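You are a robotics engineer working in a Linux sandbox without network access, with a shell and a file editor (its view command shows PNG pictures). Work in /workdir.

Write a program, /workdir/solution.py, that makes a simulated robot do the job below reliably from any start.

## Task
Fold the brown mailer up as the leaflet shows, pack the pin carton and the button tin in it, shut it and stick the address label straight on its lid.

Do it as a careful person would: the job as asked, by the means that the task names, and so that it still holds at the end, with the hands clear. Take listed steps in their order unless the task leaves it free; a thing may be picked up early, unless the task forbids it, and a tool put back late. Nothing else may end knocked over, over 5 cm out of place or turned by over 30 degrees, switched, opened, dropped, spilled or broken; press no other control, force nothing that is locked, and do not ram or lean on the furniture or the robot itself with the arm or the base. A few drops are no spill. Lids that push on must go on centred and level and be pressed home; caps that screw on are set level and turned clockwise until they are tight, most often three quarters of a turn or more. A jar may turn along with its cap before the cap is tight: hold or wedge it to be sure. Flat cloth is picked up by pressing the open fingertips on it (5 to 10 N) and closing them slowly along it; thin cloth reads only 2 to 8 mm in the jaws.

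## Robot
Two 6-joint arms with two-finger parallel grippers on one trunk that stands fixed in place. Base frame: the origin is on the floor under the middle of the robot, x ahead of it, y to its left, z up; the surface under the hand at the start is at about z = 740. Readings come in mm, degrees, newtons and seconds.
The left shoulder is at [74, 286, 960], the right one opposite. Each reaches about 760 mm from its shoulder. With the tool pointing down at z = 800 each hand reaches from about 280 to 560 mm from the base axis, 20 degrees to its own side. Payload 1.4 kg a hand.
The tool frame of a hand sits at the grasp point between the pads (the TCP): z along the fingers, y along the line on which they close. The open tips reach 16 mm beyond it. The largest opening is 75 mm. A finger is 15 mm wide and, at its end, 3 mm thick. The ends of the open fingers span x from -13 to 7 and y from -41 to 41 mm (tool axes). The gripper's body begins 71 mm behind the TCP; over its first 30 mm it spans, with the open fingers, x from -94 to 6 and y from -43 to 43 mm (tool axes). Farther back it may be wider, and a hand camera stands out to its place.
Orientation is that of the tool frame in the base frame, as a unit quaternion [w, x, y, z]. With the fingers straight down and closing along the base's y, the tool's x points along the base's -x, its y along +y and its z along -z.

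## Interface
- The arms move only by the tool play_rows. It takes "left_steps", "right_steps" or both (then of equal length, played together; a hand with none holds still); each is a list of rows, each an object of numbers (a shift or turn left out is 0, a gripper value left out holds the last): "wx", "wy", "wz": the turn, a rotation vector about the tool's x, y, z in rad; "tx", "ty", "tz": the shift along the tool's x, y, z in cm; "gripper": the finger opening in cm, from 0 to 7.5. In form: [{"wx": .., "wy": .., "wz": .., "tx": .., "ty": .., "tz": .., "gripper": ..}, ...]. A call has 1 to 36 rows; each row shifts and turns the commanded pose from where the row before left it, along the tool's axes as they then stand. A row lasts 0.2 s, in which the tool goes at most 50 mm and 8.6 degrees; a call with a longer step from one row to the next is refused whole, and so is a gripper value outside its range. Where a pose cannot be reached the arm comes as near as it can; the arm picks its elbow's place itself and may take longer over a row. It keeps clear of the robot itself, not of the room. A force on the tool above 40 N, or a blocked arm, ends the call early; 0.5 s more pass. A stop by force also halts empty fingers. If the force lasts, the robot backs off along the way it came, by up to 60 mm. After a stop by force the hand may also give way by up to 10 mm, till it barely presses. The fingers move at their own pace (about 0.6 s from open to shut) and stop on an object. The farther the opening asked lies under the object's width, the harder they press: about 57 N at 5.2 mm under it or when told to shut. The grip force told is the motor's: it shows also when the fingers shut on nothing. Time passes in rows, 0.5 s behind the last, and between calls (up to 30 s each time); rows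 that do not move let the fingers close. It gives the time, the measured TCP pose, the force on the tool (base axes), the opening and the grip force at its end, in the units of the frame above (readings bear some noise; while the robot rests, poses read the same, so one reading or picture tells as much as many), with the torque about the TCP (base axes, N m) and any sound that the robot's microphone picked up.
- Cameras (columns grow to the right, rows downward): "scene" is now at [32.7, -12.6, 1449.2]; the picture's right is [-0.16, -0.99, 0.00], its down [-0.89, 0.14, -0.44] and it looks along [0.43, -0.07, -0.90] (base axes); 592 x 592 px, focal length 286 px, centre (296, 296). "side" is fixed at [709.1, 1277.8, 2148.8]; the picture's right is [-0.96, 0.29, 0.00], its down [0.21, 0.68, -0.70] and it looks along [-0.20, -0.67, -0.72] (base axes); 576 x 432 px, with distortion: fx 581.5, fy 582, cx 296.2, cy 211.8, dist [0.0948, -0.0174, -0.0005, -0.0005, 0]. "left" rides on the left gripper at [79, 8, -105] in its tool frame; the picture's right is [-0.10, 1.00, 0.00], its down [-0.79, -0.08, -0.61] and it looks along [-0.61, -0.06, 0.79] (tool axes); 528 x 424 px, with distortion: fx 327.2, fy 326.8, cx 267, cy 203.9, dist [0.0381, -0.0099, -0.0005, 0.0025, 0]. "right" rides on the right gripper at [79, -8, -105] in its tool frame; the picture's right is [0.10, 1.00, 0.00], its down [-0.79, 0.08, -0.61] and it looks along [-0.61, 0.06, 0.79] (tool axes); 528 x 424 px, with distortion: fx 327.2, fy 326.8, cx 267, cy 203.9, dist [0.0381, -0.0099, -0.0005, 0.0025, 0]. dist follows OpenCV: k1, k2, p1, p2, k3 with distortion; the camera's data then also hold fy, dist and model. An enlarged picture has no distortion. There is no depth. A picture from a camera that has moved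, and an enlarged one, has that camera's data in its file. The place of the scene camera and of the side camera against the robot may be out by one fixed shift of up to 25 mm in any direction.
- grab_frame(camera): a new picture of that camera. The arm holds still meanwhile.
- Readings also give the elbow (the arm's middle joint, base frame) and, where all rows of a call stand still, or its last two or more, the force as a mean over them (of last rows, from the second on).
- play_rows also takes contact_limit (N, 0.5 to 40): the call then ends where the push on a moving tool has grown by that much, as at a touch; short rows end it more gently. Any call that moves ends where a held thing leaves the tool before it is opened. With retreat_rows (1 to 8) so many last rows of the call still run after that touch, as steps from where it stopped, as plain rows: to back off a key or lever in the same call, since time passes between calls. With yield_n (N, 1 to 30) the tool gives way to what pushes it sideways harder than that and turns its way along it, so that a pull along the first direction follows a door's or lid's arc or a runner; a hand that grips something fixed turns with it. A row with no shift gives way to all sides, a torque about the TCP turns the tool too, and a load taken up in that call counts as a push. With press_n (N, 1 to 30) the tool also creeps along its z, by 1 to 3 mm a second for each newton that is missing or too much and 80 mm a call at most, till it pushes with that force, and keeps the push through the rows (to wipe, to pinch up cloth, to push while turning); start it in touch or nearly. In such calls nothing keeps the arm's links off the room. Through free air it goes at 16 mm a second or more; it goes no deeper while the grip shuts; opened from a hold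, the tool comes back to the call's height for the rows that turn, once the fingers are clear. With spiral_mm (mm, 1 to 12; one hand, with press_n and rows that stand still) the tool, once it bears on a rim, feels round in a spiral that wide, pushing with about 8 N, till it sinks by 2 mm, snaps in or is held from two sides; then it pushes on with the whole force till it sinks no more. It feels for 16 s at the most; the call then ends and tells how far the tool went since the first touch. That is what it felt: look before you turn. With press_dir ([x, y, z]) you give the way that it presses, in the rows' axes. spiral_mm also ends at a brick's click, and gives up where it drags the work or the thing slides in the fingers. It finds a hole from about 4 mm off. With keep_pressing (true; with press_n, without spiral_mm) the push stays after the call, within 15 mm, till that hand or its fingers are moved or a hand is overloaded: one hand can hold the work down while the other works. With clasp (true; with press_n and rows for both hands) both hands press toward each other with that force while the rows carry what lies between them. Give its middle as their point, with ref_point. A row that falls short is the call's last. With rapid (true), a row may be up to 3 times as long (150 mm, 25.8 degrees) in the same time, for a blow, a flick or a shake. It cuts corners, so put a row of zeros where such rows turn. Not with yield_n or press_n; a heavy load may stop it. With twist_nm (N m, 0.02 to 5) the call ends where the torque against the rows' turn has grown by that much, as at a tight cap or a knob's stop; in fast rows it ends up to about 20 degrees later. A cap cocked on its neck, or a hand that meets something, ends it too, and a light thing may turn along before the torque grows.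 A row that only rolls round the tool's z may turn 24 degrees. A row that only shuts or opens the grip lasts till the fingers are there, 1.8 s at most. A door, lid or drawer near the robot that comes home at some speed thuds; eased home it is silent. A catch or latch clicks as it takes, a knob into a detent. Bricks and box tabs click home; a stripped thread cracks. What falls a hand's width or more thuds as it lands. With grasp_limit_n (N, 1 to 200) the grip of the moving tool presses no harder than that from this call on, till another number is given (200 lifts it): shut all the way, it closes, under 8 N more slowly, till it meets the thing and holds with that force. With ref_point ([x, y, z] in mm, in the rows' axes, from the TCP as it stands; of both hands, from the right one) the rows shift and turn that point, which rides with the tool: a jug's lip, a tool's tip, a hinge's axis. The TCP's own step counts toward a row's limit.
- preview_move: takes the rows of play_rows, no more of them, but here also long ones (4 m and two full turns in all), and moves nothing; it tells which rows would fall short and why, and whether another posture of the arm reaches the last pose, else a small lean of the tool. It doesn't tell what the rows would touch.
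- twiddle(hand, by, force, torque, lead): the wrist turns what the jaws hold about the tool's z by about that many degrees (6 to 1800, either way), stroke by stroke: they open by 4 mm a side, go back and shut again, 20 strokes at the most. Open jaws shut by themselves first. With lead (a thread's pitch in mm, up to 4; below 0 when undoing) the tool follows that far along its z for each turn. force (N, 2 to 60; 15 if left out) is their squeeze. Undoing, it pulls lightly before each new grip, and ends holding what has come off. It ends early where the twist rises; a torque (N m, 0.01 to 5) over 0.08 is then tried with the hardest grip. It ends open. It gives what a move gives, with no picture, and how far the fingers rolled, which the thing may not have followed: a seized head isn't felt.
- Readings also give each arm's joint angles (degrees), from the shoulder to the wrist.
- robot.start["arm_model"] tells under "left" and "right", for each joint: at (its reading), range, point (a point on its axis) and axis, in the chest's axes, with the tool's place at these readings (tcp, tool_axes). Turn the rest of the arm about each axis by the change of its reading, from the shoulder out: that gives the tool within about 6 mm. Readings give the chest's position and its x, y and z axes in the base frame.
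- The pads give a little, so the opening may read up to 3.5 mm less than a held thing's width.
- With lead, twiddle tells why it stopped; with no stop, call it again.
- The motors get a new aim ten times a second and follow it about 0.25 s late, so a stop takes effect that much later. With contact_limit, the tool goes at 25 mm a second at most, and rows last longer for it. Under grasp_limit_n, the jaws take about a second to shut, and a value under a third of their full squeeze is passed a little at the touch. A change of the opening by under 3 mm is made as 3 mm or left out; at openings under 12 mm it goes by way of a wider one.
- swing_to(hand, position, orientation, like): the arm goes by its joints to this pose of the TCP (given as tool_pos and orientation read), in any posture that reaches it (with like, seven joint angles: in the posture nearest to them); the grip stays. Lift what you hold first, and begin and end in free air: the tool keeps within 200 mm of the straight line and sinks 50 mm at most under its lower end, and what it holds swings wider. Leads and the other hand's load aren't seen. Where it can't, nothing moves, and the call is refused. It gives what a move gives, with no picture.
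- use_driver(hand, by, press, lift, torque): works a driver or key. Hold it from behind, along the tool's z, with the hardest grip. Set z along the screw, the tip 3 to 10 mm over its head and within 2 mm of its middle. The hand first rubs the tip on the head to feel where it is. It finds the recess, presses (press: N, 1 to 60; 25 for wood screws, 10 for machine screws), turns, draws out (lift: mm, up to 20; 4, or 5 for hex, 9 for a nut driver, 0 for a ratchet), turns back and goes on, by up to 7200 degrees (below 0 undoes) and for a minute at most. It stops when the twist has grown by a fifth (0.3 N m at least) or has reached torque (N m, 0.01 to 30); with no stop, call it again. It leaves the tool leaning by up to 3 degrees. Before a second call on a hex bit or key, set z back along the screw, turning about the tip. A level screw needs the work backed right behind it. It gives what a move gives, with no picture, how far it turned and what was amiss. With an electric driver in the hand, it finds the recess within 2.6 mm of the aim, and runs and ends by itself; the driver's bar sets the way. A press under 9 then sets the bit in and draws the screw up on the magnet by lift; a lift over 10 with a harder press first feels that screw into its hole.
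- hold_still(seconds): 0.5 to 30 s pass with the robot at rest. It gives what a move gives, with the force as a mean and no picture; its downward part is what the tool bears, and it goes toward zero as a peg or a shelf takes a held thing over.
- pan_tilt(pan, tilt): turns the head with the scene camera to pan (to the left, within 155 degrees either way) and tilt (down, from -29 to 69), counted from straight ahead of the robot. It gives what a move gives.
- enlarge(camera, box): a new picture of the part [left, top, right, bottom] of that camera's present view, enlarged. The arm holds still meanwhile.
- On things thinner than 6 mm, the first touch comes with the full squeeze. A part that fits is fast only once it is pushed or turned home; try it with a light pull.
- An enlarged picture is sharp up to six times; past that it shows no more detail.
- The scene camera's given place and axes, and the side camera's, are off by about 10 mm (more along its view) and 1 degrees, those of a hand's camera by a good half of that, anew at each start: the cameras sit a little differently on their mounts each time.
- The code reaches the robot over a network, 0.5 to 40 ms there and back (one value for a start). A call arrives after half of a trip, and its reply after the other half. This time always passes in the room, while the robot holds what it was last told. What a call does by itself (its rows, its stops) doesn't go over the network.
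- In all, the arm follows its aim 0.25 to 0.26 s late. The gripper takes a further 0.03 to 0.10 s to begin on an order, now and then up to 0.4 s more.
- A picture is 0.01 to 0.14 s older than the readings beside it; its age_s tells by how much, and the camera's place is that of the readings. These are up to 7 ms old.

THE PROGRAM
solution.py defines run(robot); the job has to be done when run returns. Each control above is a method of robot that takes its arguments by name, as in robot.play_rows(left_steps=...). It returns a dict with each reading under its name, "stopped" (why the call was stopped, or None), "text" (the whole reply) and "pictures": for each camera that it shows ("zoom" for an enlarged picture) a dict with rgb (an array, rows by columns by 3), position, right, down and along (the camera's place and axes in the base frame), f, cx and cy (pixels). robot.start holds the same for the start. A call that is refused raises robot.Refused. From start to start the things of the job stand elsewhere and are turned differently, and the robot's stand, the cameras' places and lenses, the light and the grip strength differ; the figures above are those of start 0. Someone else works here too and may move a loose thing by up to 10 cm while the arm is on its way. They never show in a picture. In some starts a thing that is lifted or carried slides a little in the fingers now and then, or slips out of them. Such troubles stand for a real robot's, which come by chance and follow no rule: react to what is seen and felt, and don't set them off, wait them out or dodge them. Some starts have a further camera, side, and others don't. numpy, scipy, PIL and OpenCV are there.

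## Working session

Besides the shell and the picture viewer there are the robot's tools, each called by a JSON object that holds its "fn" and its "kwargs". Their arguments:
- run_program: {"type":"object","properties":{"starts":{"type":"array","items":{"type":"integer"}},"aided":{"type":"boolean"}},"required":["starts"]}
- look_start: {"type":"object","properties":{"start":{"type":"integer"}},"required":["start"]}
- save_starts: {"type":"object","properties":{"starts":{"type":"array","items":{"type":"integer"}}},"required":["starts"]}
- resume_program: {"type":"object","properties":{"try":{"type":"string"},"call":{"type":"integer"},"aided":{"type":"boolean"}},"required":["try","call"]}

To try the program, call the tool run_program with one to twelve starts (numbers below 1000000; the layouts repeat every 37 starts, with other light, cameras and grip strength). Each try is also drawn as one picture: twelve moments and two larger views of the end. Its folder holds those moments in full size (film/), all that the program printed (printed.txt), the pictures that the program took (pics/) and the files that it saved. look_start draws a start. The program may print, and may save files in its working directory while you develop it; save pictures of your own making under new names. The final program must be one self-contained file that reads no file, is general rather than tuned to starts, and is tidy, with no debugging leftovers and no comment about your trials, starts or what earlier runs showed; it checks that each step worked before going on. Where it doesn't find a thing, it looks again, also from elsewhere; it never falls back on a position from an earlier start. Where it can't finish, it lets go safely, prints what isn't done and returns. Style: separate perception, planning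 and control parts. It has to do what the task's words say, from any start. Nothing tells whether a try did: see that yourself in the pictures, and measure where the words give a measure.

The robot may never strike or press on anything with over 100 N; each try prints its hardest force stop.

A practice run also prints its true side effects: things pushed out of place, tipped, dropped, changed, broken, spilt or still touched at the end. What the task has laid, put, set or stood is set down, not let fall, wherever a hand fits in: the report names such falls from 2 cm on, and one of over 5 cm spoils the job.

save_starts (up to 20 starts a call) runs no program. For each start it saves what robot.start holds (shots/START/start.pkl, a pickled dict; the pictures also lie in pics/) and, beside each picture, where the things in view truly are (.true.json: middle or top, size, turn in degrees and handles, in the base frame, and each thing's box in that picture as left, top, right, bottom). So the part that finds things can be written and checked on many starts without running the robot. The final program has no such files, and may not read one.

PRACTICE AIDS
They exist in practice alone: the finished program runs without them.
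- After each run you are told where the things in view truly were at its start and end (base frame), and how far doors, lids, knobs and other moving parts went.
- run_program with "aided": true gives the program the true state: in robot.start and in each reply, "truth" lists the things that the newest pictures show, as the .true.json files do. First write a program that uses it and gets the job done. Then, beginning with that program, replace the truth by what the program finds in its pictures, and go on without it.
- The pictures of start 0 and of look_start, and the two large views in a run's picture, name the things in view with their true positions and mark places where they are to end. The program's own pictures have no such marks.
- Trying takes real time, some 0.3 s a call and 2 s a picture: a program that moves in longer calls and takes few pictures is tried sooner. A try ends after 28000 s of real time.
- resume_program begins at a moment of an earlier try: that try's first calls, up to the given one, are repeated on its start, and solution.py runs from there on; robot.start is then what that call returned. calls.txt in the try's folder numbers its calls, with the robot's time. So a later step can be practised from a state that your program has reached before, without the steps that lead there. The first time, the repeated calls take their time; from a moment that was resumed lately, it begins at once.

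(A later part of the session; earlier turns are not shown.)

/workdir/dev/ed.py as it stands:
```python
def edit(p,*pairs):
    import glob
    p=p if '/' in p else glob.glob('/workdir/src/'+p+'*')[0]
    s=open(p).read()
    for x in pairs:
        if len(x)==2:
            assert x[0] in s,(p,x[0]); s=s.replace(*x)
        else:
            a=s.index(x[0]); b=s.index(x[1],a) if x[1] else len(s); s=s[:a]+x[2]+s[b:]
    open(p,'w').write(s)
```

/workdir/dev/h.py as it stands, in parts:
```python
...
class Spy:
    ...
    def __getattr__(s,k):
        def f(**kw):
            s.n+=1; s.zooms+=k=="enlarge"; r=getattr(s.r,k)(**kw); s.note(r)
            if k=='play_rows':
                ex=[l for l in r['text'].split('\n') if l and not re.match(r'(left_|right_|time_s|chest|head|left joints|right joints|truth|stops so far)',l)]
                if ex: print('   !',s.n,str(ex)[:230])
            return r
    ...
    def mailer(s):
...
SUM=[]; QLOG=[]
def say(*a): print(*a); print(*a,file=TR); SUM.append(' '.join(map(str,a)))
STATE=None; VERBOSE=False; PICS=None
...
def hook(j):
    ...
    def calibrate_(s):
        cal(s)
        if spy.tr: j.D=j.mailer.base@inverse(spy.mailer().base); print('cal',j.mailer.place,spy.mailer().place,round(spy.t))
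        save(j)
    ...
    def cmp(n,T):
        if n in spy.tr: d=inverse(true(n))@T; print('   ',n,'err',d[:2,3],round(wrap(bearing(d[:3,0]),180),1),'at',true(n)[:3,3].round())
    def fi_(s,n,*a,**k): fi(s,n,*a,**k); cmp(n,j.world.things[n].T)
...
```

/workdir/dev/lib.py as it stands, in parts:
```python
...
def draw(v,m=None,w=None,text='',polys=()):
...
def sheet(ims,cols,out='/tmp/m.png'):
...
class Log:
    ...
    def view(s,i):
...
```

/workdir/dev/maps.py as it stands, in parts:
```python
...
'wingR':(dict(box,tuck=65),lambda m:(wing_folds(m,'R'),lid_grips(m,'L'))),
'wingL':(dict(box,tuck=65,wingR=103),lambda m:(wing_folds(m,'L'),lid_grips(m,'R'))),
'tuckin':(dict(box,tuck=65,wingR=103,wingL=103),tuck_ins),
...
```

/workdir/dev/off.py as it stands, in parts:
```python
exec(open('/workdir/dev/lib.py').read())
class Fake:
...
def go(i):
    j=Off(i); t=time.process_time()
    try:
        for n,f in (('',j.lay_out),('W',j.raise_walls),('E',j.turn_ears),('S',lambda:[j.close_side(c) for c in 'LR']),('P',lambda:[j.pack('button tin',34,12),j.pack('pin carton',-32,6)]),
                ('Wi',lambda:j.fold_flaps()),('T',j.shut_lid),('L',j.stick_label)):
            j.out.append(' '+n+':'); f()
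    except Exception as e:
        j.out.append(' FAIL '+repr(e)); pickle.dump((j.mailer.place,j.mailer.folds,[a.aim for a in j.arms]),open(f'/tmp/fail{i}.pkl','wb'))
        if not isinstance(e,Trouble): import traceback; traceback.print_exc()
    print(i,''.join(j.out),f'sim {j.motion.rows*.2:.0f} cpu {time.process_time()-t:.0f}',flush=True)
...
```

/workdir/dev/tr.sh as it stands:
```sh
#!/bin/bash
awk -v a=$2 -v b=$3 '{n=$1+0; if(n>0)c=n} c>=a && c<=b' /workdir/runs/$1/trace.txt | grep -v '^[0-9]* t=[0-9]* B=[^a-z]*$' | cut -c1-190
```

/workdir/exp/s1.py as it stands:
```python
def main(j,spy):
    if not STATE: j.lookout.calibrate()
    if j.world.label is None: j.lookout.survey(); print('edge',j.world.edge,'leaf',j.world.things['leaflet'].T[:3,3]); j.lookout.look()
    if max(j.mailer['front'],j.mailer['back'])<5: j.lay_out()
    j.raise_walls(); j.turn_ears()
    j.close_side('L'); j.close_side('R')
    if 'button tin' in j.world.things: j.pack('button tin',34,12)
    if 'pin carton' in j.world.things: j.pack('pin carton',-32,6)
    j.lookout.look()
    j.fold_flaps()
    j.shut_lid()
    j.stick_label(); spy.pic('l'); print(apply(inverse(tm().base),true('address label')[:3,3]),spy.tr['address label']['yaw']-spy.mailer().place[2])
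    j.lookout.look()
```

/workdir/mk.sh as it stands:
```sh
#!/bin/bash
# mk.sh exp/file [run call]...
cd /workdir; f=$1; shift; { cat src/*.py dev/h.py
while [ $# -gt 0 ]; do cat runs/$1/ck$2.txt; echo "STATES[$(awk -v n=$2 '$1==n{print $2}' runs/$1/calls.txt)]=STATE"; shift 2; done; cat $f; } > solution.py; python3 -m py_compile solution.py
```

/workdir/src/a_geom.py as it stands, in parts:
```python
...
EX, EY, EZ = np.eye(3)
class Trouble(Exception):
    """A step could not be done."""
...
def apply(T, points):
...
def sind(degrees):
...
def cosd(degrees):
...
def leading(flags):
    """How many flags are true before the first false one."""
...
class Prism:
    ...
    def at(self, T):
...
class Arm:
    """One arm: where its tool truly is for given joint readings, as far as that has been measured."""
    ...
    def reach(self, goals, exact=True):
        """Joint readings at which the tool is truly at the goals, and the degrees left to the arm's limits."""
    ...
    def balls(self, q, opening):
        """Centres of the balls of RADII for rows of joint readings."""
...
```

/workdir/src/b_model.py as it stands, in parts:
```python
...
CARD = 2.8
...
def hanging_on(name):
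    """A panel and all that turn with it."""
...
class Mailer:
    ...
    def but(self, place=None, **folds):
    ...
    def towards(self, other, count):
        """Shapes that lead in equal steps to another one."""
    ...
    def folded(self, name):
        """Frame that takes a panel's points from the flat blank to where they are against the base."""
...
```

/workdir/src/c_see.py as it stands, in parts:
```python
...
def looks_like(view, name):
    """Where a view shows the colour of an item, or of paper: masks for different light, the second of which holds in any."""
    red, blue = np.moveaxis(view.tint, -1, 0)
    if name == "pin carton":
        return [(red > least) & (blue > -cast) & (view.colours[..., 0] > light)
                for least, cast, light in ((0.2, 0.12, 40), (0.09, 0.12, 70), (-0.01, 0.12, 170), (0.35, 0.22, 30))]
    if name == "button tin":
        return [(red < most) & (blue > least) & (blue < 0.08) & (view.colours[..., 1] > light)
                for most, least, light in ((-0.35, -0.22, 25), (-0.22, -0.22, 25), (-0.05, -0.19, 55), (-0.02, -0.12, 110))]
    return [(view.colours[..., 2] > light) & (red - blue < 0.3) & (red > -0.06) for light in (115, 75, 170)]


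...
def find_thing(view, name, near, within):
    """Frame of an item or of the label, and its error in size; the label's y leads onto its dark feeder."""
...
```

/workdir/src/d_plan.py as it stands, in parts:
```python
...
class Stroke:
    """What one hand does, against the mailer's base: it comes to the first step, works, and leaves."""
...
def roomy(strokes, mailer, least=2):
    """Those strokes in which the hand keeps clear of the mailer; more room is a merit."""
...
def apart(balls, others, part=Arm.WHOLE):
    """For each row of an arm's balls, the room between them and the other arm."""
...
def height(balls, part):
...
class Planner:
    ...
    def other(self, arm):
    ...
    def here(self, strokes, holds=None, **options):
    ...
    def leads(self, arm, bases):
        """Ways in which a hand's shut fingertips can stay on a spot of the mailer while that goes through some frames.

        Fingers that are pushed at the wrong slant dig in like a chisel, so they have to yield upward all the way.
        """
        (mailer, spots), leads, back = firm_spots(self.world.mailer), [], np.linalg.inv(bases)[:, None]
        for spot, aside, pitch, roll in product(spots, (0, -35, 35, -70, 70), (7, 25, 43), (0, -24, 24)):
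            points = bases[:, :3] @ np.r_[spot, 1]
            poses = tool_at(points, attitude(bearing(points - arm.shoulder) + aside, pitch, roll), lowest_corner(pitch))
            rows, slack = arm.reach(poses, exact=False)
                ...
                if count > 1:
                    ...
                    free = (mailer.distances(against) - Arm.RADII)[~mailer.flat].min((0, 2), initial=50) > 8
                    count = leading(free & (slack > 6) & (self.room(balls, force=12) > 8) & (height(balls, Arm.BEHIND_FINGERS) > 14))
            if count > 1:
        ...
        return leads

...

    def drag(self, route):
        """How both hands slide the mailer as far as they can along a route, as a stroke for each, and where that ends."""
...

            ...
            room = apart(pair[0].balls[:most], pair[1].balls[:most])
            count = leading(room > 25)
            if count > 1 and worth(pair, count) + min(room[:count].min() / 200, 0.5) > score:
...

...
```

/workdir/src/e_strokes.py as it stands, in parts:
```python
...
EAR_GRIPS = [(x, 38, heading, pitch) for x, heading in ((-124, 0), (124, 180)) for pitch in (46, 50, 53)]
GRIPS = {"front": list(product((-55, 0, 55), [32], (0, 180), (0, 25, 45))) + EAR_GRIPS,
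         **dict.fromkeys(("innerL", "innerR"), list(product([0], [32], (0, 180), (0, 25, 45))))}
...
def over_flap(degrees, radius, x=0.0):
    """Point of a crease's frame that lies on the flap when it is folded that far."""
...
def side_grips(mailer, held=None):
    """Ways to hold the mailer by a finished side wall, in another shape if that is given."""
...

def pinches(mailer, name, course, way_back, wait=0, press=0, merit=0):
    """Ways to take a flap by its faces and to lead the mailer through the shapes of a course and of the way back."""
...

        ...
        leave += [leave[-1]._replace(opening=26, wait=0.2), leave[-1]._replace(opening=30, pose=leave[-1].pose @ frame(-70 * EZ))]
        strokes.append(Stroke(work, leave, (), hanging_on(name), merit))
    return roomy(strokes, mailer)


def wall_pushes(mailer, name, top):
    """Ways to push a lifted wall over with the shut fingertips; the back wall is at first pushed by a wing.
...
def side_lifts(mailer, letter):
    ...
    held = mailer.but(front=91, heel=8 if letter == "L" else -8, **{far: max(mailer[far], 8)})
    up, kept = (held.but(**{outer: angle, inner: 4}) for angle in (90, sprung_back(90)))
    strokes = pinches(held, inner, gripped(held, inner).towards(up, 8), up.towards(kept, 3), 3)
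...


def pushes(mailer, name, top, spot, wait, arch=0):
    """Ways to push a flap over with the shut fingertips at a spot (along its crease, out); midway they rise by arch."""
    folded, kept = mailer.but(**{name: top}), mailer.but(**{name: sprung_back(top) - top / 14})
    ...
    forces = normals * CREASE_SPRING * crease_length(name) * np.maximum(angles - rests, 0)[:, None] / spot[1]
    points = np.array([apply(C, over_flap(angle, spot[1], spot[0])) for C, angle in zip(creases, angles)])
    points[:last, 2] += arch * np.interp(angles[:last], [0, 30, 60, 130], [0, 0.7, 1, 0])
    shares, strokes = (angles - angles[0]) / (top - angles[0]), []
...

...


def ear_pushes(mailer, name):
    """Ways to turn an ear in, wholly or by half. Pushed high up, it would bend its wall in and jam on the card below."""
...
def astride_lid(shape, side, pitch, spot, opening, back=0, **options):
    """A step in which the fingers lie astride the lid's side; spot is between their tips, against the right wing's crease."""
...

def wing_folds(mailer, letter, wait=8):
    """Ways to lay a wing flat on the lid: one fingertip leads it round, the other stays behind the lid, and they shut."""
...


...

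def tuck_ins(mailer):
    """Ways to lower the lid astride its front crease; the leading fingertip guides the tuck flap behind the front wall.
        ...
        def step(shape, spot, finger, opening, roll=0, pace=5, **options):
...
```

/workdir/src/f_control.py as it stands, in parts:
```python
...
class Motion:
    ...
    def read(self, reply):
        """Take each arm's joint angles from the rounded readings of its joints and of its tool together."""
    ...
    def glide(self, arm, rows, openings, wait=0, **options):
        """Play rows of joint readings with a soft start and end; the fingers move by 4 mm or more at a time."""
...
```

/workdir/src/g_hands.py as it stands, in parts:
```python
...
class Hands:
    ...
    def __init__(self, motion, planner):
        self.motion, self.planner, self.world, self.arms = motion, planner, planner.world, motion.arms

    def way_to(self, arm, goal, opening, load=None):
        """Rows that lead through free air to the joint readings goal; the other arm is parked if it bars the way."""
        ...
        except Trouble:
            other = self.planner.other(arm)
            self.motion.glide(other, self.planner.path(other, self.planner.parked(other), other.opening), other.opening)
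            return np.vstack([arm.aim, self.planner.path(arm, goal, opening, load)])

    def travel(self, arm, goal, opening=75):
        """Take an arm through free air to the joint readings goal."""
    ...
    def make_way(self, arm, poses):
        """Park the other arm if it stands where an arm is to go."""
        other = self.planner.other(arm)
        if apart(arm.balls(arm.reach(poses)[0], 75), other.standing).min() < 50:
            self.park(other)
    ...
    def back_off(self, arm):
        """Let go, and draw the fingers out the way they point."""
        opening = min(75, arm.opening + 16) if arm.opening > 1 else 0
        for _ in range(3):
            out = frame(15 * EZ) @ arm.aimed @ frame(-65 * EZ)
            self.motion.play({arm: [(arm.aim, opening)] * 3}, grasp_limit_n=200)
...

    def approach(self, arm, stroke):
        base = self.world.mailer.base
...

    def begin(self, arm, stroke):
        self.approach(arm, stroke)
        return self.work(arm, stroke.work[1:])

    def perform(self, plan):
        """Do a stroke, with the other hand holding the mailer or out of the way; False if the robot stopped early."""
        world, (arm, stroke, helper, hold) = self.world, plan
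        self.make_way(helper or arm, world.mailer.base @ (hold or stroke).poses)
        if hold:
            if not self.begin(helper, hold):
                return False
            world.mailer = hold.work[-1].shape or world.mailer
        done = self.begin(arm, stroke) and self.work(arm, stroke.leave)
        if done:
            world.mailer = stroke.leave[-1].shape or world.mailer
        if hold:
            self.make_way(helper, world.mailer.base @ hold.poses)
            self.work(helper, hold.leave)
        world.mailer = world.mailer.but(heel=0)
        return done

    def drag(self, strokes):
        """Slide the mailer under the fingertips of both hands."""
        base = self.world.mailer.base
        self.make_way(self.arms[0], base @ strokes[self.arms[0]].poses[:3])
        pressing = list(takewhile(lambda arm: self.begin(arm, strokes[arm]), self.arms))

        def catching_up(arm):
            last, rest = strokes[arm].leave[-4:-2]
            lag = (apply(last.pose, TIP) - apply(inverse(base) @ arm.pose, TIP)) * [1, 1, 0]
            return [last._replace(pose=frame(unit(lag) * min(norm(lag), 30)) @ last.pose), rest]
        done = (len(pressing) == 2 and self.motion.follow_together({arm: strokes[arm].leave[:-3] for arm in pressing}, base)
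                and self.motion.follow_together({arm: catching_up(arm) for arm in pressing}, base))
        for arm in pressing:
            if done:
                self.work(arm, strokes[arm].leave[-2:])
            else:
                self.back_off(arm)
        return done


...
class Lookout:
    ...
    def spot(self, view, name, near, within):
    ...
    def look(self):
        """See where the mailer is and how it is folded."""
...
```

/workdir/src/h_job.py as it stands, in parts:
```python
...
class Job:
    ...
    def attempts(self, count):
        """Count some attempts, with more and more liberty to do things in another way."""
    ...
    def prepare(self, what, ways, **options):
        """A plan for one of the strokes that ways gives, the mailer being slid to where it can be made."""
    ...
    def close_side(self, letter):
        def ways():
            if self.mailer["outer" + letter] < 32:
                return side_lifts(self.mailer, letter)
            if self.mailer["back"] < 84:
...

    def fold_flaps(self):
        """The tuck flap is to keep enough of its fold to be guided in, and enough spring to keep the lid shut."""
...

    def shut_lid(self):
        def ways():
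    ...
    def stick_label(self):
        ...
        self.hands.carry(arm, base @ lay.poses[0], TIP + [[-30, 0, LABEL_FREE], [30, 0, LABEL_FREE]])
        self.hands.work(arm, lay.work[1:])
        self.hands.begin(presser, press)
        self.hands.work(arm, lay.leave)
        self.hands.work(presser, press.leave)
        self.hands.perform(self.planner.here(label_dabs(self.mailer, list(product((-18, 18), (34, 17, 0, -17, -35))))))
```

{"fn": "resume_program", "kwargs": {"try": "117_start28", "call": 66, "aided": true}}

```text
start 28: the program ran to its end; ended at 292 s after 48 calls; force stops 2, the hardest at 50 N; side effects: none; picture: runs/118_start28/film.png
truly, at the start (base frame, mm): brown mailer middle [403.0, -1.0, 741.0], turned -98.0 degrees; pin carton middle [676.0, 223.0, 748.0], turned -140.0 degrees; brown mailer inside top [406.0, -2.0, 743.0], turned -98.0 degrees; button tin middle [388.0, 336.0, 748.0], turned 18.0 degrees; address label middle [608.0, -337.0, 815.0], turned -78.0 degrees; brown mailer right front ear middle [307.0, -103.0, 741.0], turned to -0.0 degrees (shut 90.0, open 0.0); brown mailer left front ear middle [337.0, 122.0, 741.0], turned to -0.0 degrees (shut 90.0, open 0.0); brown mailer right outer wall middle [386.0, -123.0, 741.0], turned to -0.0 degrees (shut 90.0, open 0.0); brown mailer left wall top middle [423.0, 152.0, 741.0], turned to 0.0 degrees (shut 90.0, open 0.0); brown mailer left inner wall middle [427.0, 184.0, 741.0], turned to 0.0 degrees (shut 90.0, open 0.0); brown mailer left outer wall middle [419.0, 120.0, 741.0], turned to -0.0 degrees (shut 90.0, open 0.0); brown mailer right wall top middle [382.0, -155.0, 741.0], turned to 0.0 degrees (shut 90.0, open 0.0); brown mailer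 front wall middle [321.0, 10.0, 741.0], turned to -0.0 degrees (shut 90.0, open 0.0); brown mailer right inner wall middle [378.0, -186.0, 741.0], turned to 0.0 degrees (shut 90.0, open 0.0); brown mailer right back ear middle [468.0, -125.0, 741.0], turned to 0.0 degrees (shut 90.0, open 0.0); brown mailer left back ear middle [498.0, 101.0, 741.0], turned to 0.0 degrees (shut 90.0, open 0.0)
truly, at the end (base frame, mm): brown mailer middle [402.0, 1.0, 742.0], turned -96.0 degrees; pin carton middle [676.0, 223.0, 748.0], turned -140.0 degrees; brown mailer inside top [406.0, 1.0, 743.0], turned -96.0 degrees; button tin middle [388.0, 336.0, 748.0], turned 18.0 degrees; address label middle [608.0, -337.0, 815.0], turned -78.0 degrees; brown mailer left lid wing middle [577.0, 87.0, 742.0], turned to 0.0 degrees (shut 90.0, open 0.0); brown mailer lid middle [566.0, -16.0, 742.0], turned to 0.0 degrees (shut 90.0, open 0.0); brown mailer tuck flap middle [643.0, -24.0, 742.0], turned to 0.0 degrees (shut 90.0, open 0.0); brown mailer left back ear middle [495.0, 106.0, 742.0], turned to 0.0 degrees (shut 90.0, open 0.0); brown mailer back wall middle [485.0, -7.0, 742.0], turned to -0.0 degrees (shut 90.0, open 0.0); brown mailer right lid wing middle [556.0, -118.0, 742.0], turned to 0.0 degrees (shut 90.0, open 0.0); brown mailer left outer wall middle [415.0, 123.0, 742.0], turned to 0.0 degrees (shut 90.0, open 0.0); brown mailer left wall top middle [418.0, 155.0, 742.0], turned to -0.0 degrees (shut 90.0, open 0.0); brown mailer right back ear middle [472.0, -120.0, 742.0], turned to 0.0 degrees (shut 90.0, open 0.0); brown mailer left inner wall middle [421.0, 187.0, 742.0], turned to 0.0 degrees (shut 90.0, open 0.0); brown mailer right outer wall middle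 [390.0, -121.0, 742.0], turned to 0.0 degrees (shut 90.0, open 0.0)
truly, parts that move: brown mailer right front ear turns from 90 (shut) to 0 (open) degrees: -0 at the start, -0 to -0 on the way, 0 at the end; brown mailer left front ear turns from 90 (shut) to 0 (open) degrees: -0 at the start, -0 to -0 on the way, 0 at the end; brown mailer right outer wall turns from 90 (shut) to 0 (open) degrees: -0 at the start, -0 to -0 on the way, 0 at the end; brown mailer left wall top turns from 90 (shut) to 0 (open) degrees: 0 at the start, -0.1 to 0.2 on the way, -0 at the end; brown mailer left inner wall turns from 90 (shut) to 0 (open) degrees: 0 at the start, 0 to 0.1 on the way, 0 at the end; brown mailer left outer wall turns from 90 (shut) to 0 (open) degrees: -0 at the start, -0 to -0 on the way, 0 at the end; brown mailer right wall top turns from 90 (shut) to 0 (open) degrees: 0 at the start, -0.1 to 0.6 on the way, -0.1 at the end; brown mailer front wall turns from 90 (shut) to 0 (open) degrees: -0 at the start, -0 to -0 on the way, 0 at the end
   ! 72 ['stopped in row 4 (left hand): the force on the tool passed its limit at 50 N (the readings are from after the stop); the commanded pose is now the measured one']
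43 24 ((-182, 0), (182, 0)) moved [ 2. 29.  2.] of 70.0 0
   ! 84 ['stopped in row 13 (right hand): the force on the tool passed its limit at 40 N (the readings are from after the stop); the commanded pose is now the measured one']
43 -24 ((-182, 0), (182, 0)) moved [  3. -26.   0.] of -70.0 0
25 24 ((-182, 0), (182, 0)) moved [-5. 71.  0.] of 70.0 0
25 -24 ((-182, 0), (182, 0)) moved [ -1. -72.   0.] of -70.0 0
the {arm.hand} arm cannot reach")
<run_path>.Trouble: the left arm cannot reach

real 129 cpu 2
```

```bash
cd /workdir && export OMP_NUM_THREADS=1 && python3 - <<'E'
exec(open('dev/ed.py').read())
edit('d',('(7, 25, 43), (0, -24, 24))','(7, 21, 34), (0, -22, 22))'),('height(balls, Arm.BEHIND_FINGERS) > 14))','height(balls, Arm.BEHIND_FINGERS) > 30))'))
exec(open('dev/lib.py').read())
L=Log('117_start7'); print(len(L.views))
ims=[]
for i in range(len(L.views)-12,len(L.views)):
    v=L.view(i); near=np.array([660,452,748.5])
    if v.at(v.free,near[None])[0]:
        T,e=find_thing(v,'pin carton',[420,0,748.5],680); T2,e2=find_thing(v,'pin carton',near,150); print(i,v.T[:3,3],e,T is not None and T[:3,3],e2)
        ims.append(draw(v,w=400))
sheet(ims[:6],3)
E
```

```text
51
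39 [ 438.3  260.7 1130.1] 62.79998779296875 [621.3 424.3 748.5] 56.21226501464844
47 [ 435.7  367.9 1179.7] 65.67156982421875 [624.  425.7 748.5] 61.498788833618164
```

View /tmp/m.png

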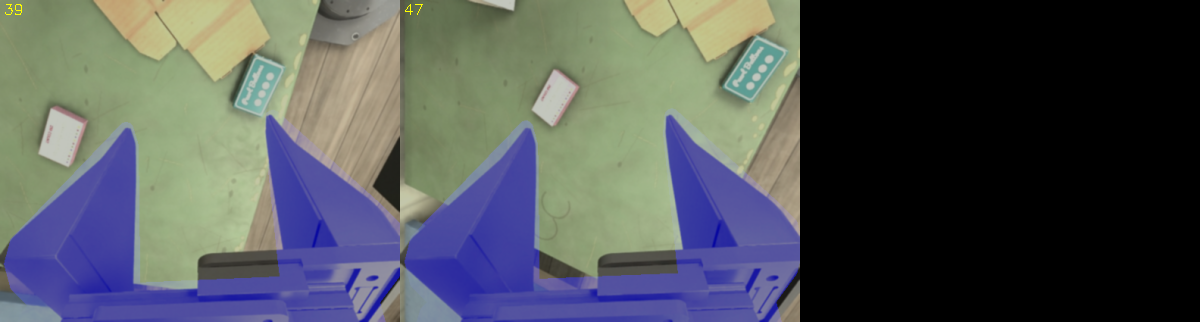

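```bash
cd /workdir && export OMP_NUM_THREADS=1 && python3 - <<'E'
exec(open('dev/ed.py').read())
edit('c',('(-0.01, 0.12, 170), (0.35, 0.22, 30))]','(-0.01, 0.12, 170), (-0.04, 0.16, 115), (0.35, 0.22, 30))]'))
exec(open('dev/lib.py').read())
L=Log('117_start7')
for i in (39,47):
    v=L.view(i); near=np.array([660,452,748.5]); P=near+[[0,0,9],[10,10,9],[-10,-10,9],[0,100,0]]
    print(v.at(v.tint,P).round(2).tolist(),v.at(v.colours,P)[0])
    T,e=find_thing(v,'pin carton',[420,0,748.5],680); T2,e2=find_thing(v,'pin carton',near,150); print(i,e,T is not None and T[:3,3],e2)
E
dev/tr.sh 116_start4 410 468
```

```text
[[-0.019999999552965164, -0.05000000074505806], [-0.009999999776482582, -0.03999999910593033], [-0.019999999552965164, -0.05999999865889549], [-0.0, -0.0]] [162.7 165.4 157.7]
39 9.05780029296875 [653.4 452.  748.5] 10.311897277832031
[[-0.019999999552965164, -0.05000000074505806], [-0.009999999776482582, -0.03999999910593033], [-0.019999999552965164, -0.05000000074505806], [-0.10999999940395355, -0.30000001192092896]] [162.4 165.5 157.4]
47 7.612621307373047 [655.3 452.3 748.5] 8.13497543334961
411 t=1146 r tip=[106 -61 80] e=[2 0 -2] F=[0 -2 3] w=28 B=[431 -3 -90],0  
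412 t=1148 r tip=[60 -54 37] e=[-2 5 5] F=[2 -2 3] w=28 B=[435 4 -90],0 feR=84 front=87 back=91 
413 t=1149 r tip=[61 -56 34] e=[-1 2 2] F=[0 1 3] w=28 B=[435 4 -90],0 feR=67 front=85 
414 t=1150 r tip=[62 -59 32] e=[-0 0 0] F=[2 -3 3] w=28 B=[435 4 -90],0 feR=62 
415 t=1152 r tip=[62 -58 32] e=[-0 2 0] F=[-1 4 1] w=2 B=[435 3 -91],0 feR=13 front=83 back=88 beL=85 
416 t=1154 r tip=[62 -56 31] e=[-9 6 7] F=[0 -1 7] w=2 B=[435 3 -91],0 front=90 
417 t=1160 l tip=[-227 -7 57] e=[1 -0 0] F=[0 -0 2] w=45 B=[435 3 -91],0 oL=44 
418 t=1161 l tip=[-187 -6 46] e=[0 -0 1] F=[-1 0 4] w=45 B=[435 3 -91],0 oL=47 feL=86 
419 t=1167 l tip=[-74 3 45] e=[-3 9 6] F=[-4 -2 4] w=45 B=[436 1 -92],0 tL=96 iL=11 oL=90 feL=90 feR=16 beL=90 
420 t=1172 l tip=[-79 1 15] e=[-4 7 4] F=[-1 1 7] w=31 B=[436 1 -92],0 iL=56 tL=99 
421 t=1174 l tip=[-90 1 16] e=[-4 4 0] F=[1 4 -1] w=9 r tip=[61 -56 31] e=[-8 5 7] F=[2 1 10] w=2 B=[434 1 -91],0 iL=110 tL=70 feR=14 
422 t=1176 l tip=[-87 -1 16] e=[-1 2 -0] F=[1 3 -3] w=17 B=[434 1 -91],0  
423 t=1178 l tip=[-89 -4 18] e=[-3 -1 -2] F=[-1 1 0] w=9 B=[434 1 -91],0  
424 t=1183 l tip=[-88 -3 14] e=[-3 -3 -1] F=[-0 1 -4] w=16 r tip=[61 -56 31] e=[-8 4 7] F=[1 0 7] w=2 B=[432 2 -90],0 iL=99 tL=81 feR=12 
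425 t=1185 l tip=[-91 -3 16] e=[-6 -3 -4] F=[0 1 -1] w=9 B=[432 2 -90],0  
426 t=1190 l tip=[-87 1 15] e=[-3 -1 -0] F=[1 4 -4] w=16 B=[431 3 -90],0  
427 t=1192 l tip=[-90 1 17] e=[-5 -1 -2] F=[-2 1 -0] w=9 B=[431 2 -90],0  
428 t=1197 l tip=[-91 2 15] e=[-6 0 5] F=[-6 -9 18] w=9 B=[431 2 -90],0  
429 t=1199 l tip=[-87 2 14] e=[-2 2 1] F=[1 2 -4] w=20 B=[431 2 -91],0  
430 t=1201 l tip=[-86 2 88] e=[-1 2 -1] F=[-1 0 -3] w=74 B=[431 2 -91],0  
431 t=1204 r tip=[62 -51 27] e=[4 -6 -5] F=[0 1 -3] w=26 B=[424 -3 -94],0 feR=33 
432 t=1206 r tip=[111 -49 77] e=[3 -4 -4] F=[-1 -0 -3] w=30 B=[424 -3 -94],0  
433 t=1211 l tip=[-122 -101 332] e=[0 -0 2] F=[2 4 4] w=74 B=[424 -3 -94],0  
434 t=1216 r tip=[238 -85 311] e=[0 0 -1] F=[-1 3 2] w=75 B=[424 -3 -94],0  
#438 t=1216 [424.  -3. -94.] front=91 back=88 feR=33 oL=90 tL=81 iL=98 feL=90  
  slide to [430.   0. -80.]
  do l z=[ 0.   0.5 -0.9] at=[-90. -57. 123.] n=9 
439 t=1221 l tip=[-91 -50 108] e=[-1 0 -1] F=[-1 -1 2] w=36 B=[424 -3 -94],0  
440 t=1224 l tip=[-88 -10 35] e=[2 -0 1] F=[-1 -5 1] w=36 B=[424 -3 -94],0  
441 t=1224 l tip=[-88 -9 35] e=[1 1 1] F=[-0 -1 3] w=36 B=[424 -3 -94],0  
443 t=1227 l tip=[-92 -10 34] e=[1 1 0] F=[-1 -1 1] w=9 B=[424 -6 -94],0  
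444 t=1230 l tip=[-92 -11 34] e=[-0 1 -1] F=[0 2 -2] w=9 B=[431 -2 -80],0  
445 t=1232 l tip=[-93 -11 33] e=[-2 0 -1] F=[1 2 2] w=36 B=[431 -2 -80],0  
446 t=1234 l tip=[-92 -52 107] e=[-1 -1 -2] F=[1 2 -1] w=36 B=[431 -2 -80],0  
447 t=1239 l tip=[-145 -70 329] e=[0 -1 -1] F=[3 3 4] w=75 B=[431 -2 -80],0  
448 t=1241 r tip=[208 -142 311] e=[1 -2 -1] F=[1 -3 -4] w=75 B=[431 -2 -80],0  
#452 t=1241 [431.  -2. -80.]   
  do r z=[-0.8  0.4 -0.5] at=[248. -36.  95.] n=16 hold [-90. -18.  48.]
453 t=1245 l tip=[-92 -50 109] e=[-2 0 -0] F=[-0 1 2] w=36 B=[431 -2 -80],0  
454 t=1248 l tip=[-90 -10 35] e=[-0 -0 1] F=[-4 -3 1] w=36 B=[431 -2 -80],0  
455 t=1250 l tip=[-93 -9 35] e=[2 2 1] F=[2 0 2] w=9 B=[432 -7 -80],0  
456 t=1251 l tip=[-96 -10 34] e=[7 9 5] F=[4 2 4] w=9 B=[431 -4 -80],8  
457 t=1256 r tip=[233 -30 87] e=[-0 -1 -0] F=[-0 -0 3] w=63 B=[431 -4 -80],8  
458 t=1258 r tip=[180 -1 53] e=[-0 -2 0] F=[0 -2 2] w=63 B=[431 -4 -80],8  
459 t=1259 r tip=[181 2 53] e=[0 1 1] F=[-0 -2 2] w=63 B=[431 -4 -80],8  
460 t=1260 r tip=[181 0 52] e=[1 -0 -1] F=[1 1 1] w=63 B=[431 -4 -80],8  
461 t=1261 r tip=[180 0 52] e=[-0 -0 -0] F=[1 2 -1] w=63 B=[431 -4 -80],8  
462 t=1263 r tip=[179 2 52] e=[-0 0 -0] F=[2 3 -1] w=2 B=[430 -5 -80],8 iR=12 tR=11 
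463 t=1271 l tip=[-98 -10 31] e=[-1 4 3] F=[-9 0 6] w=15 r tip=[120 2 127] e=[40 -5 5] F=[17 -4 -4] w=2 B=[424 1 -81],22 iR=1 tL=94 iL=86 tR=87 oR=4 
464 t=1275 l tip=[-97 -9 33] e=[6 6 5] F=[-2 -1 4] w=9 r tip=[146 5 104] e=[2 -3 -2] F=[1 1 1] w=26 B=[426 -4 -81],10 tL=74 iL=107 iR=4 tR=66 
465 t=1278 l tip=[-97 -9 33] e=[5 6 5] F=[-2 -1 3] w=9 r tip=[176 -21 161] e=[-1 -0 0] F=[1 0 -3] w=30 B=[426 -4 -81],9 iR=1 
466 t=1280 l tip=[-92 -6 35] e=[-0 1 1] F=[-4 -2 1] w=36 B=[427 -5 -81],0  
467 t=1283 l tip=[-92 -47 108] e=[-1 -0 -1] F=[-1 -0 -3] w=36 B=[427 -5 -81],0  
468 t=1288 l tip=[-164 -66 331] e=[2 -0 0] F=[2 3 4] w=75 B=[427 -5 -81],0 tR=47 oR=-0 
```

```bash
cd /workdir && export OMP_NUM_THREADS=1 && python3 - <<'E'
exec(open('dev/ed.py').read())
edit('e',
('''GRIPS = {"front": list(product((-55, 0, 55), [32], (0, 180), (0, 25, 45))) + EAR_GRIPS,''',
 '''GRIPS = {"front": [(x, 32 + pitch / 5, heading, pitch) for x, heading, pitch in product((-52, -30, 0, 30, 52), (0, 180), (0, 22, 35, 45))] + EAR_GRIPS,'''),
('''        strokes.append(Stroke(work, leave, (), hanging_on(name), merit))
    return roomy(strokes, mailer)


def wall_pushes''','''        strokes.append(Stroke(work, leave, (), hanging_on(name) if abs(x) > 90 else [name]))
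    return roomy(strokes, mailer)


def wall_pushes'''),
('wait=0, press=0, merit=0):','wait=0, press=0):'),
('''(held.but(**{outer: angle, inner: 4}) for''','''(held.but(**{outer: angle, "top" + letter: min(held["top" + letter], 4), inner: 4}) for'''),
('''def pushes(mailer, name, top, spot, wait, arch=0):
    """Ways to push a flap over with the shut fingertips at a spot (along its crease, out); midway they rise by arch."""''',
'''def pushes(mailer, name, top, spot, wait, arch=0, firm=0):
    """Ways to push a flap over with the shut fingertips at a spot (along its crease, out).

    Midway they rise by arch, and push by firm (N) harder than the crease's spring asks.
    """'''),
('''    points = np.array([apply(C, over_flap(angle, spot[1], spot[0])) for C, angle in zip(creases, angles)])
''','''    forces[:last] += normals[:last] * firm * np.interp(angles[:last], [0, 50, top], [0.6, 1, 0])[:, None]
    points = np.array([apply(C, over_flap(angle, spot[1], spot[0])) for C, angle in zip(creases, angles)])
'''),
('def wing_folds','def tuck_ins','''def wing_folds(mailer, letter):
    """Ways to lay a wing flat on the lid: one fingertip leads it round, the other stays behind the lid, and they shut."""
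    name, side = "wing" + letter, 1 if letter == "R" else -1
    over, flat, kept = (mailer.but(**{name: angle}) for angle in (120, 171, 103))
    strokes = []
    for pitch, y in product((58, 64, 70, 76), (149, 157)):
        def at(shape, off=0, back=0, **options):
            angle, early = shape[name], np.interp(shape[name], [60, 130], [1, 0])
            _, x, z = over_flap(angle, 24 + 11 * early) + over_flap(angle - 90, off + CARD / 2) - max(0, 4 * cosd(angle)) * EZ
            behind = max(np.interp(angle, [80, 110], [7, CARD / 2]) + off / 3, 14 - z)
            return astride_lid(shape, side, pitch, (x, y + 18 * early, (z - behind) / 2), z + behind, back, **options)
        work = [at(mailer, 12, 60), at(mailer, 12, exact=True), at(mailer, pace=5)]
        work += [at(shape, pace=5, force=shape.folded(name)[:3, 2] * np.interp(shape[name], [50, 120, 140], [4.2, 1.8, 0]))
                 for shape in mailer.towards(over, 6) + over.towards(flat, 2)]
        work.append(at(flat, wait=6)._replace(opening=0))
        leave = [at(shape, pace=8) for shape in flat.towards(kept, 4)] + [at(kept, 8), at(kept, 12, 60)]
        strokes.append(Stroke(work, leave, (), [name, "lid"]))
    return roomy(strokes, mailer, 1)


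def lid_grips(mailer, letter):
    """Ways to hold the upright lid, and by it the mailer, at one side; if the wing is in the way, ways to hold a wall."""
    name, side, strokes = "wing" + letter, 1 if letter == "R" else -1, []
    if mailer[name] > 45:
        return side_grips(mailer)
    ahead = 49 * sind(max(0, mailer[name]))
    for pitch, y in product((50, 58, 66), (150, 165)):
        def at(opening, back=0, **options):
            share = min(opening, 1)
            return astride_lid(mailer, side, pitch, (-20, y, share * ahead / 2), opening + share * ahead, back, **options)
        strokes.append(Stroke([at(36, 95), at(36, exact=True), at(0, wait=0.4)], [at(30, wait=0.4), at(30, 95)], (), [name, "lid"]))
    return roomy(strokes, mailer)


def tuck_folds(mailer, top):
    """Ways to push the tuck flap over while the other hand keeps the lid upright."""
    firm = 5.5 if mailer["tuck"] < 15 else 2.5
    strokes = [stroke for x in (-45, 45) for stroke in pushes(mailer, "tuck", top, (x, 37), 7, firm=firm)]
    return strokes, lid_grips(mailer, "L") + lid_grips(mailer, "R")


'''))
edit('d',('count = leading(room > 25)','count = leading(room > 35 + self.whim)'))
edit('g',('    def approach(self','    def drag(self','''    def begin(self, arm, stroke):
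        """Bring a hand to a stroke's first step and do its work; False if it was stopped, and is then clear of the mailer."""
        try:
            self.travel(arm, arm.reach(self.world.mailer.base @ stroke.poses[0])[0], stroke.openings[0])
        except Trouble:
            return False
        self.busy.add(arm)
        return self.work(arm, stroke.work[1:])

    def finish(self, arm, stroke):
        done = self.work(arm, stroke.leave)
        self.busy.discard(arm)
        return done

    def perform(self, plan, steadying=None):
        """Do a stroke, with the other hand holding the mailer or out of the way; False if the robot stopped early.

        The working hand does the hold steadying, if that is given, until the other one has taken hold.
        """
        world, before, (arm, stroke, helper, hold) = self.world, self.world.mailer, plan

        def expect(step):
            folds = step.shape.folds if step.shape else {}
            world.mailer = world.mailer.but(**{name: angle for name, angle in folds.items() if angle != before[name]})

        self.make_way(helper or arm, before.base @ (hold or stroke).poses)
        if steadying and not self.begin(arm, steadying):
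            return False
        held = not hold or self.begin(helper, hold)
        if steadying:
            self.finish(arm, steadying)
        if not held:
            return False
        if hold:
            expect(hold.work[-1])
        done = self.begin(arm, stroke) and self.finish(arm, stroke)
        if done:
            expect(stroke.leave[-1])
        if hold:
            self.make_way(helper, before.base @ hold.poses)
            self.finish(helper, hold)
            expect(hold.leave[-1])
        world.mailer = world.mailer.but(heel=0)
        return done

'''),
('''        self.motion, self.planner, self.world, self.arms = motion, planner, planner.world, motion.arms
''','''        self.motion, self.planner, self.world, self.arms = motion, planner, planner.world, motion.arms
        self.busy = set()  # the arms that hold or press on something
'''),
('''            other = self.planner.other(arm)
            self.motion.glide(other''','''            other = self.planner.other(arm)
            if other in self.busy:
                raise
            self.motion.glide(other'''),
('''        if apart(arm.balls(arm.reach(poses)[0], 75), other.standing).min() < 50:''','''        if other not in self.busy and apart(arm.balls(arm.reach(poses)[0], 75), other.standing).min() < 50:'''),
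('''        opening = min(75, arm.opening + 16) if arm.opening > 1 else 0
''','''        opening = min(75, arm.opening + 16) if arm.opening > 1 else 0
        self.busy.discard(arm)
'''),
('''                self.work(arm, strokes[arm].leave[-2:])
            else:
                self.back_off(arm)
''','''                self.work(arm, strokes[arm].leave[-2:])
            else:
                self.back_off(arm)
        self.busy.clear()
'''))
edit('h',('''            if self.mailer["outer" + letter] < 32:
''','''            for ear in ("back_ear" + letter, "front_ear" + letter):
                if self.mailer[ear] < 58:
                    return ear_pushes(self.mailer, ear)
            if self.mailer["outer" + letter] < 32:
'''),
('    def fold_flaps','    def shut_lid','''    def fold_tuck(self):
        """The tuck flap is to keep enough of its fold to be guided in, and enough spring to keep the lid shut."""
        top = 110
        for _ in self.attempts(6):
            if self.mailer["tuck"] > 57:
                return
            self.hands.perform(self.prepare("folding the tuck flap", lambda: tuck_folds(self.mailer, top)))
            self.lookout.look()
            top += (62 - self.mailer["tuck"]) / 0.7 if self.mailer["tuck"] > 42 else 3
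        raise Trouble("folding the tuck flap did not work")

    def fold_wings(self):
        """Each hand lays a wing flat while the other one holds the lid."""
        for _ in self.attempts(4):
            last, first = sorted("LR", key=lambda letter: self.mailer["wing" + letter])
            if self.mailer["wing" + last] > 88:
                return
            plan = self.prepare("folding the wings", lambda: (wing_folds(self.mailer, last), wing_folds(self.mailer, first)))
            grip = self.planner.here(lid_grips(self.mailer, last), arms=[plan.arm])
            self.hands.perform(plan, grip and grip.stroke)
            self.lookout.look()
        raise Trouble("folding the wings did not work")

'''),
('''        self.hands.work(presser, press.leave)''','''        self.hands.finish(presser, press)'''))
for f in ('exp/s1.py','dev/off.py'):
    s=open(f).read().replace('j.fold_flaps()','[j.fold_tuck(),j.fold_wings()]'); open(f,'w').write(s)
s=open('dev/maps.py').read().replace("'wingL':(dict(box,tuck=65,wingR=103),lambda m:(wing_folds(m,'L'),lid_grips(m,'R'))),","**{f'wing{t}':(dict(box,tuck=t),lambda m:(wing_folds(m,'L'),wing_folds(m,'R'))) for t in (60,68,78)},"); open('dev/maps.py','w').write(s)
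E
python3 dev/maps.py wing60 wing68 wing78 rollR sideR; sed -n '/^def wall_pushes/,/^def sunk/p' src/e_strokes.py | tail -18
```

```text
wing60 6 6
360 .......l_........ | .......lLl....... | ........_l.......
400 .......lL........ | ........L........ | ........Ll.......
440 ........_........ | ........L........ | ........_........
480 ........_........ | ........L........ | ........_........
wing68 5 5
360 .......l_........ | .......lLl....... | ........_l.......
400 .......lL........ | ........L........ | ........Ll.......
440 ........_........ | ........L........ | ........_........
480 ........_........ | ........L........ | ........_........
wing78 5 5
360 .......l_........ | .......lLl....... | ........_l.......
400 .......lL........ | ........L........ | ........Ll.......
440 ........_........ | ........L........ | ........_........
480 ........_........ | ........L........ | ........_........
rollR 2 32
360 ........Rrrr..... | ........Rrrr..... | ........Rrrr.....
400 .......rRrrrr.... | .......rRrrrr.... | .......rRrrrr....
440 ......rrRrrr..... | ......rrRrrr..... | ......rrRrrr.....
480 .....rrrRrr...... | ......rrRrrr..... | ......rrRrrr.....
sideR 4 38
360 ........Rrrr..... | ........Rrrr..... | ........Rrrr.....
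400 ........Rrrrr.... | ........Rrrrr.... | ........Rrrrrr...
440 .......rRrrrr.... | .......rRrrrr.... | .......rRrrrr....
480 ......rrRrrr..... | ......rrRrrr..... | ......rrRrrrr....
        R = attitude(heading, lean + over * (14 - lean)) @ turn(EZ, twist)
        if normals[0] @ R[0, :, 2] < -0.52:
            continue
        depths = [sunk(tool_at(spot, each), shape, hanging_on(name), normal)
                  for spot, each, shape, normal in zip(spots, R, shapes, normals)]

        def at(i, off=0, back=0, **options):
            spot = spots[i] - (depths[i] + off) * normals[i] - back * R[i, :, 2]
            force = forces[i] + (angles[i] > now and not off) * normals[i] * 90 / norm(spots[i][1:] - C[1:3, 3])
            return Step(tool_at(spot, R[i]), 0, 10, force=force, shape=shapes[i], **options)
        if max(depths) < 17:
            work = [at(0, 8, 55), at(0, 8, exact=True)] + [at(i) for i in range(last)] + [at(last, wait=7)]
            leave = [at(i) for i in range(last + 1, len(angles) - 1)] + [at(-1, 8), at(-1, 14, 55)]
            strokes.append(Stroke(work, leave, apply(C, [end, 0, 0]), hanging_on(name), -max(depths)))
    return with_holds(mailer, roomy(strokes, mailer, 6), 200 if name == "back" else 150)


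def sunk(pose, mailer, names, normal):
```

```bash
cd /workdir && export OMP_NUM_THREADS=1 && python3 - <<'E'
exec(open('dev/ed.py').read())
edit('h',('''        self.hands.work(arm, lay.work[1:])
        self.hands.begin(presser, press)
        self.hands.work(arm, lay.leave)
''','''        self.hands.busy.add(arm)
        self.hands.work(arm, lay.work[1:])
        self.hands.begin(presser, press)
        self.hands.finish(arm, lay)
'''))
s=open('dev/h.py').read()
s=s.replace("def say(*a): print(*a); print(*a,file=TR)","QUIET=False\ndef say(*a): QUIET or print(*a); print(*a,file=TR,flush=True)")
s=s.replace("print('   ',n,'err'","say('   ',n,'err'").replace("if ex: print('   !',s.n,str(ex)[:230])","if ex: say('   !',s.n,str(ex)[:130])").replace("print('cal',","say('cal',")
open('dev/h.py','w').write(s)
s=open('exp/s1.py').read().replace("print('edge'","say('edge'"); open('exp/s1.py','w').write('QUIET=True\n'+s)
E
timeout 580 python3 dev/off.py 1 5 6 7 9 20 28 29
```

```text
5  :(390,-20,-70) W:llllll(370,40,-100)r E:rrrll S:lrll(410,40,-90)rr P:lll Wi:lll T:l L:rl sim 1320 cpu 38
1  :(330,-20,-70) W:(410,20,-90)lllll(390,20,-80)llll E:l(370,40,-90)rrlll S:lrlrr P:ll Wi:lll T:l L:rl sim 1450 cpu 43
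6  :(330,60,-100) W:(390,-20,-100)rrrrrl(370,0,-80)ll(370,0,-90)l E:l(370,40,-90)rrll S:lllrr P:ll Wi:rll(330,80,-80)l T:l L:l(430,0,-90)rl sim 1407 cpu 50
7  :(410,60,-120) W:rrrrl(470,160,-100)rl(470,120,-100)r E:rrrl(470,80,-100)lll S:lrll(490,180,-80)rr P:llll Wi:l(430,0,-90)rrl(410,120,-80)l T:l L:rl sim 1507 cpu 67
9  :(330,80,-80) W:(330,120,-170)llllrl(315,60,-110)r E:l(330,0,-100)rrl(350,0,-90)rrlll S:l(370,20,-90)lllrr P:ll Wi:lrl T:l L:ll sim 1476 cpu 49
20  :(390,60,-110) W:rrrrl(350,40,-90)ll E:l(390,80,-100)rrll S:lrll(450,120,-100)rr P:ll Wi:lll(430,120,-80)l T:l L:rl sim 1291 cpu 38
28  : W:rrrrrl(410,0,-80)ll E:rrll S:lllrr P:lll Wi:rrl(410,0,-90)l T:l L:rr sim 1258 cpu 30
29  :(430,100,-60) W:llllll E:l(530,0,-90)rrrrll S:lrlrl(530,60,-80)r P:ll Wi:l(450,20,-90)rrl T:l L:ll sim 1363 cpu 43
```

```bash
cd /workdir && export OMP_NUM_THREADS=1 && ./mk.sh exp/s1.py && (nohup python3 dev/off.py > off.txt 2>&1 &)
```

```text
(no output)
```

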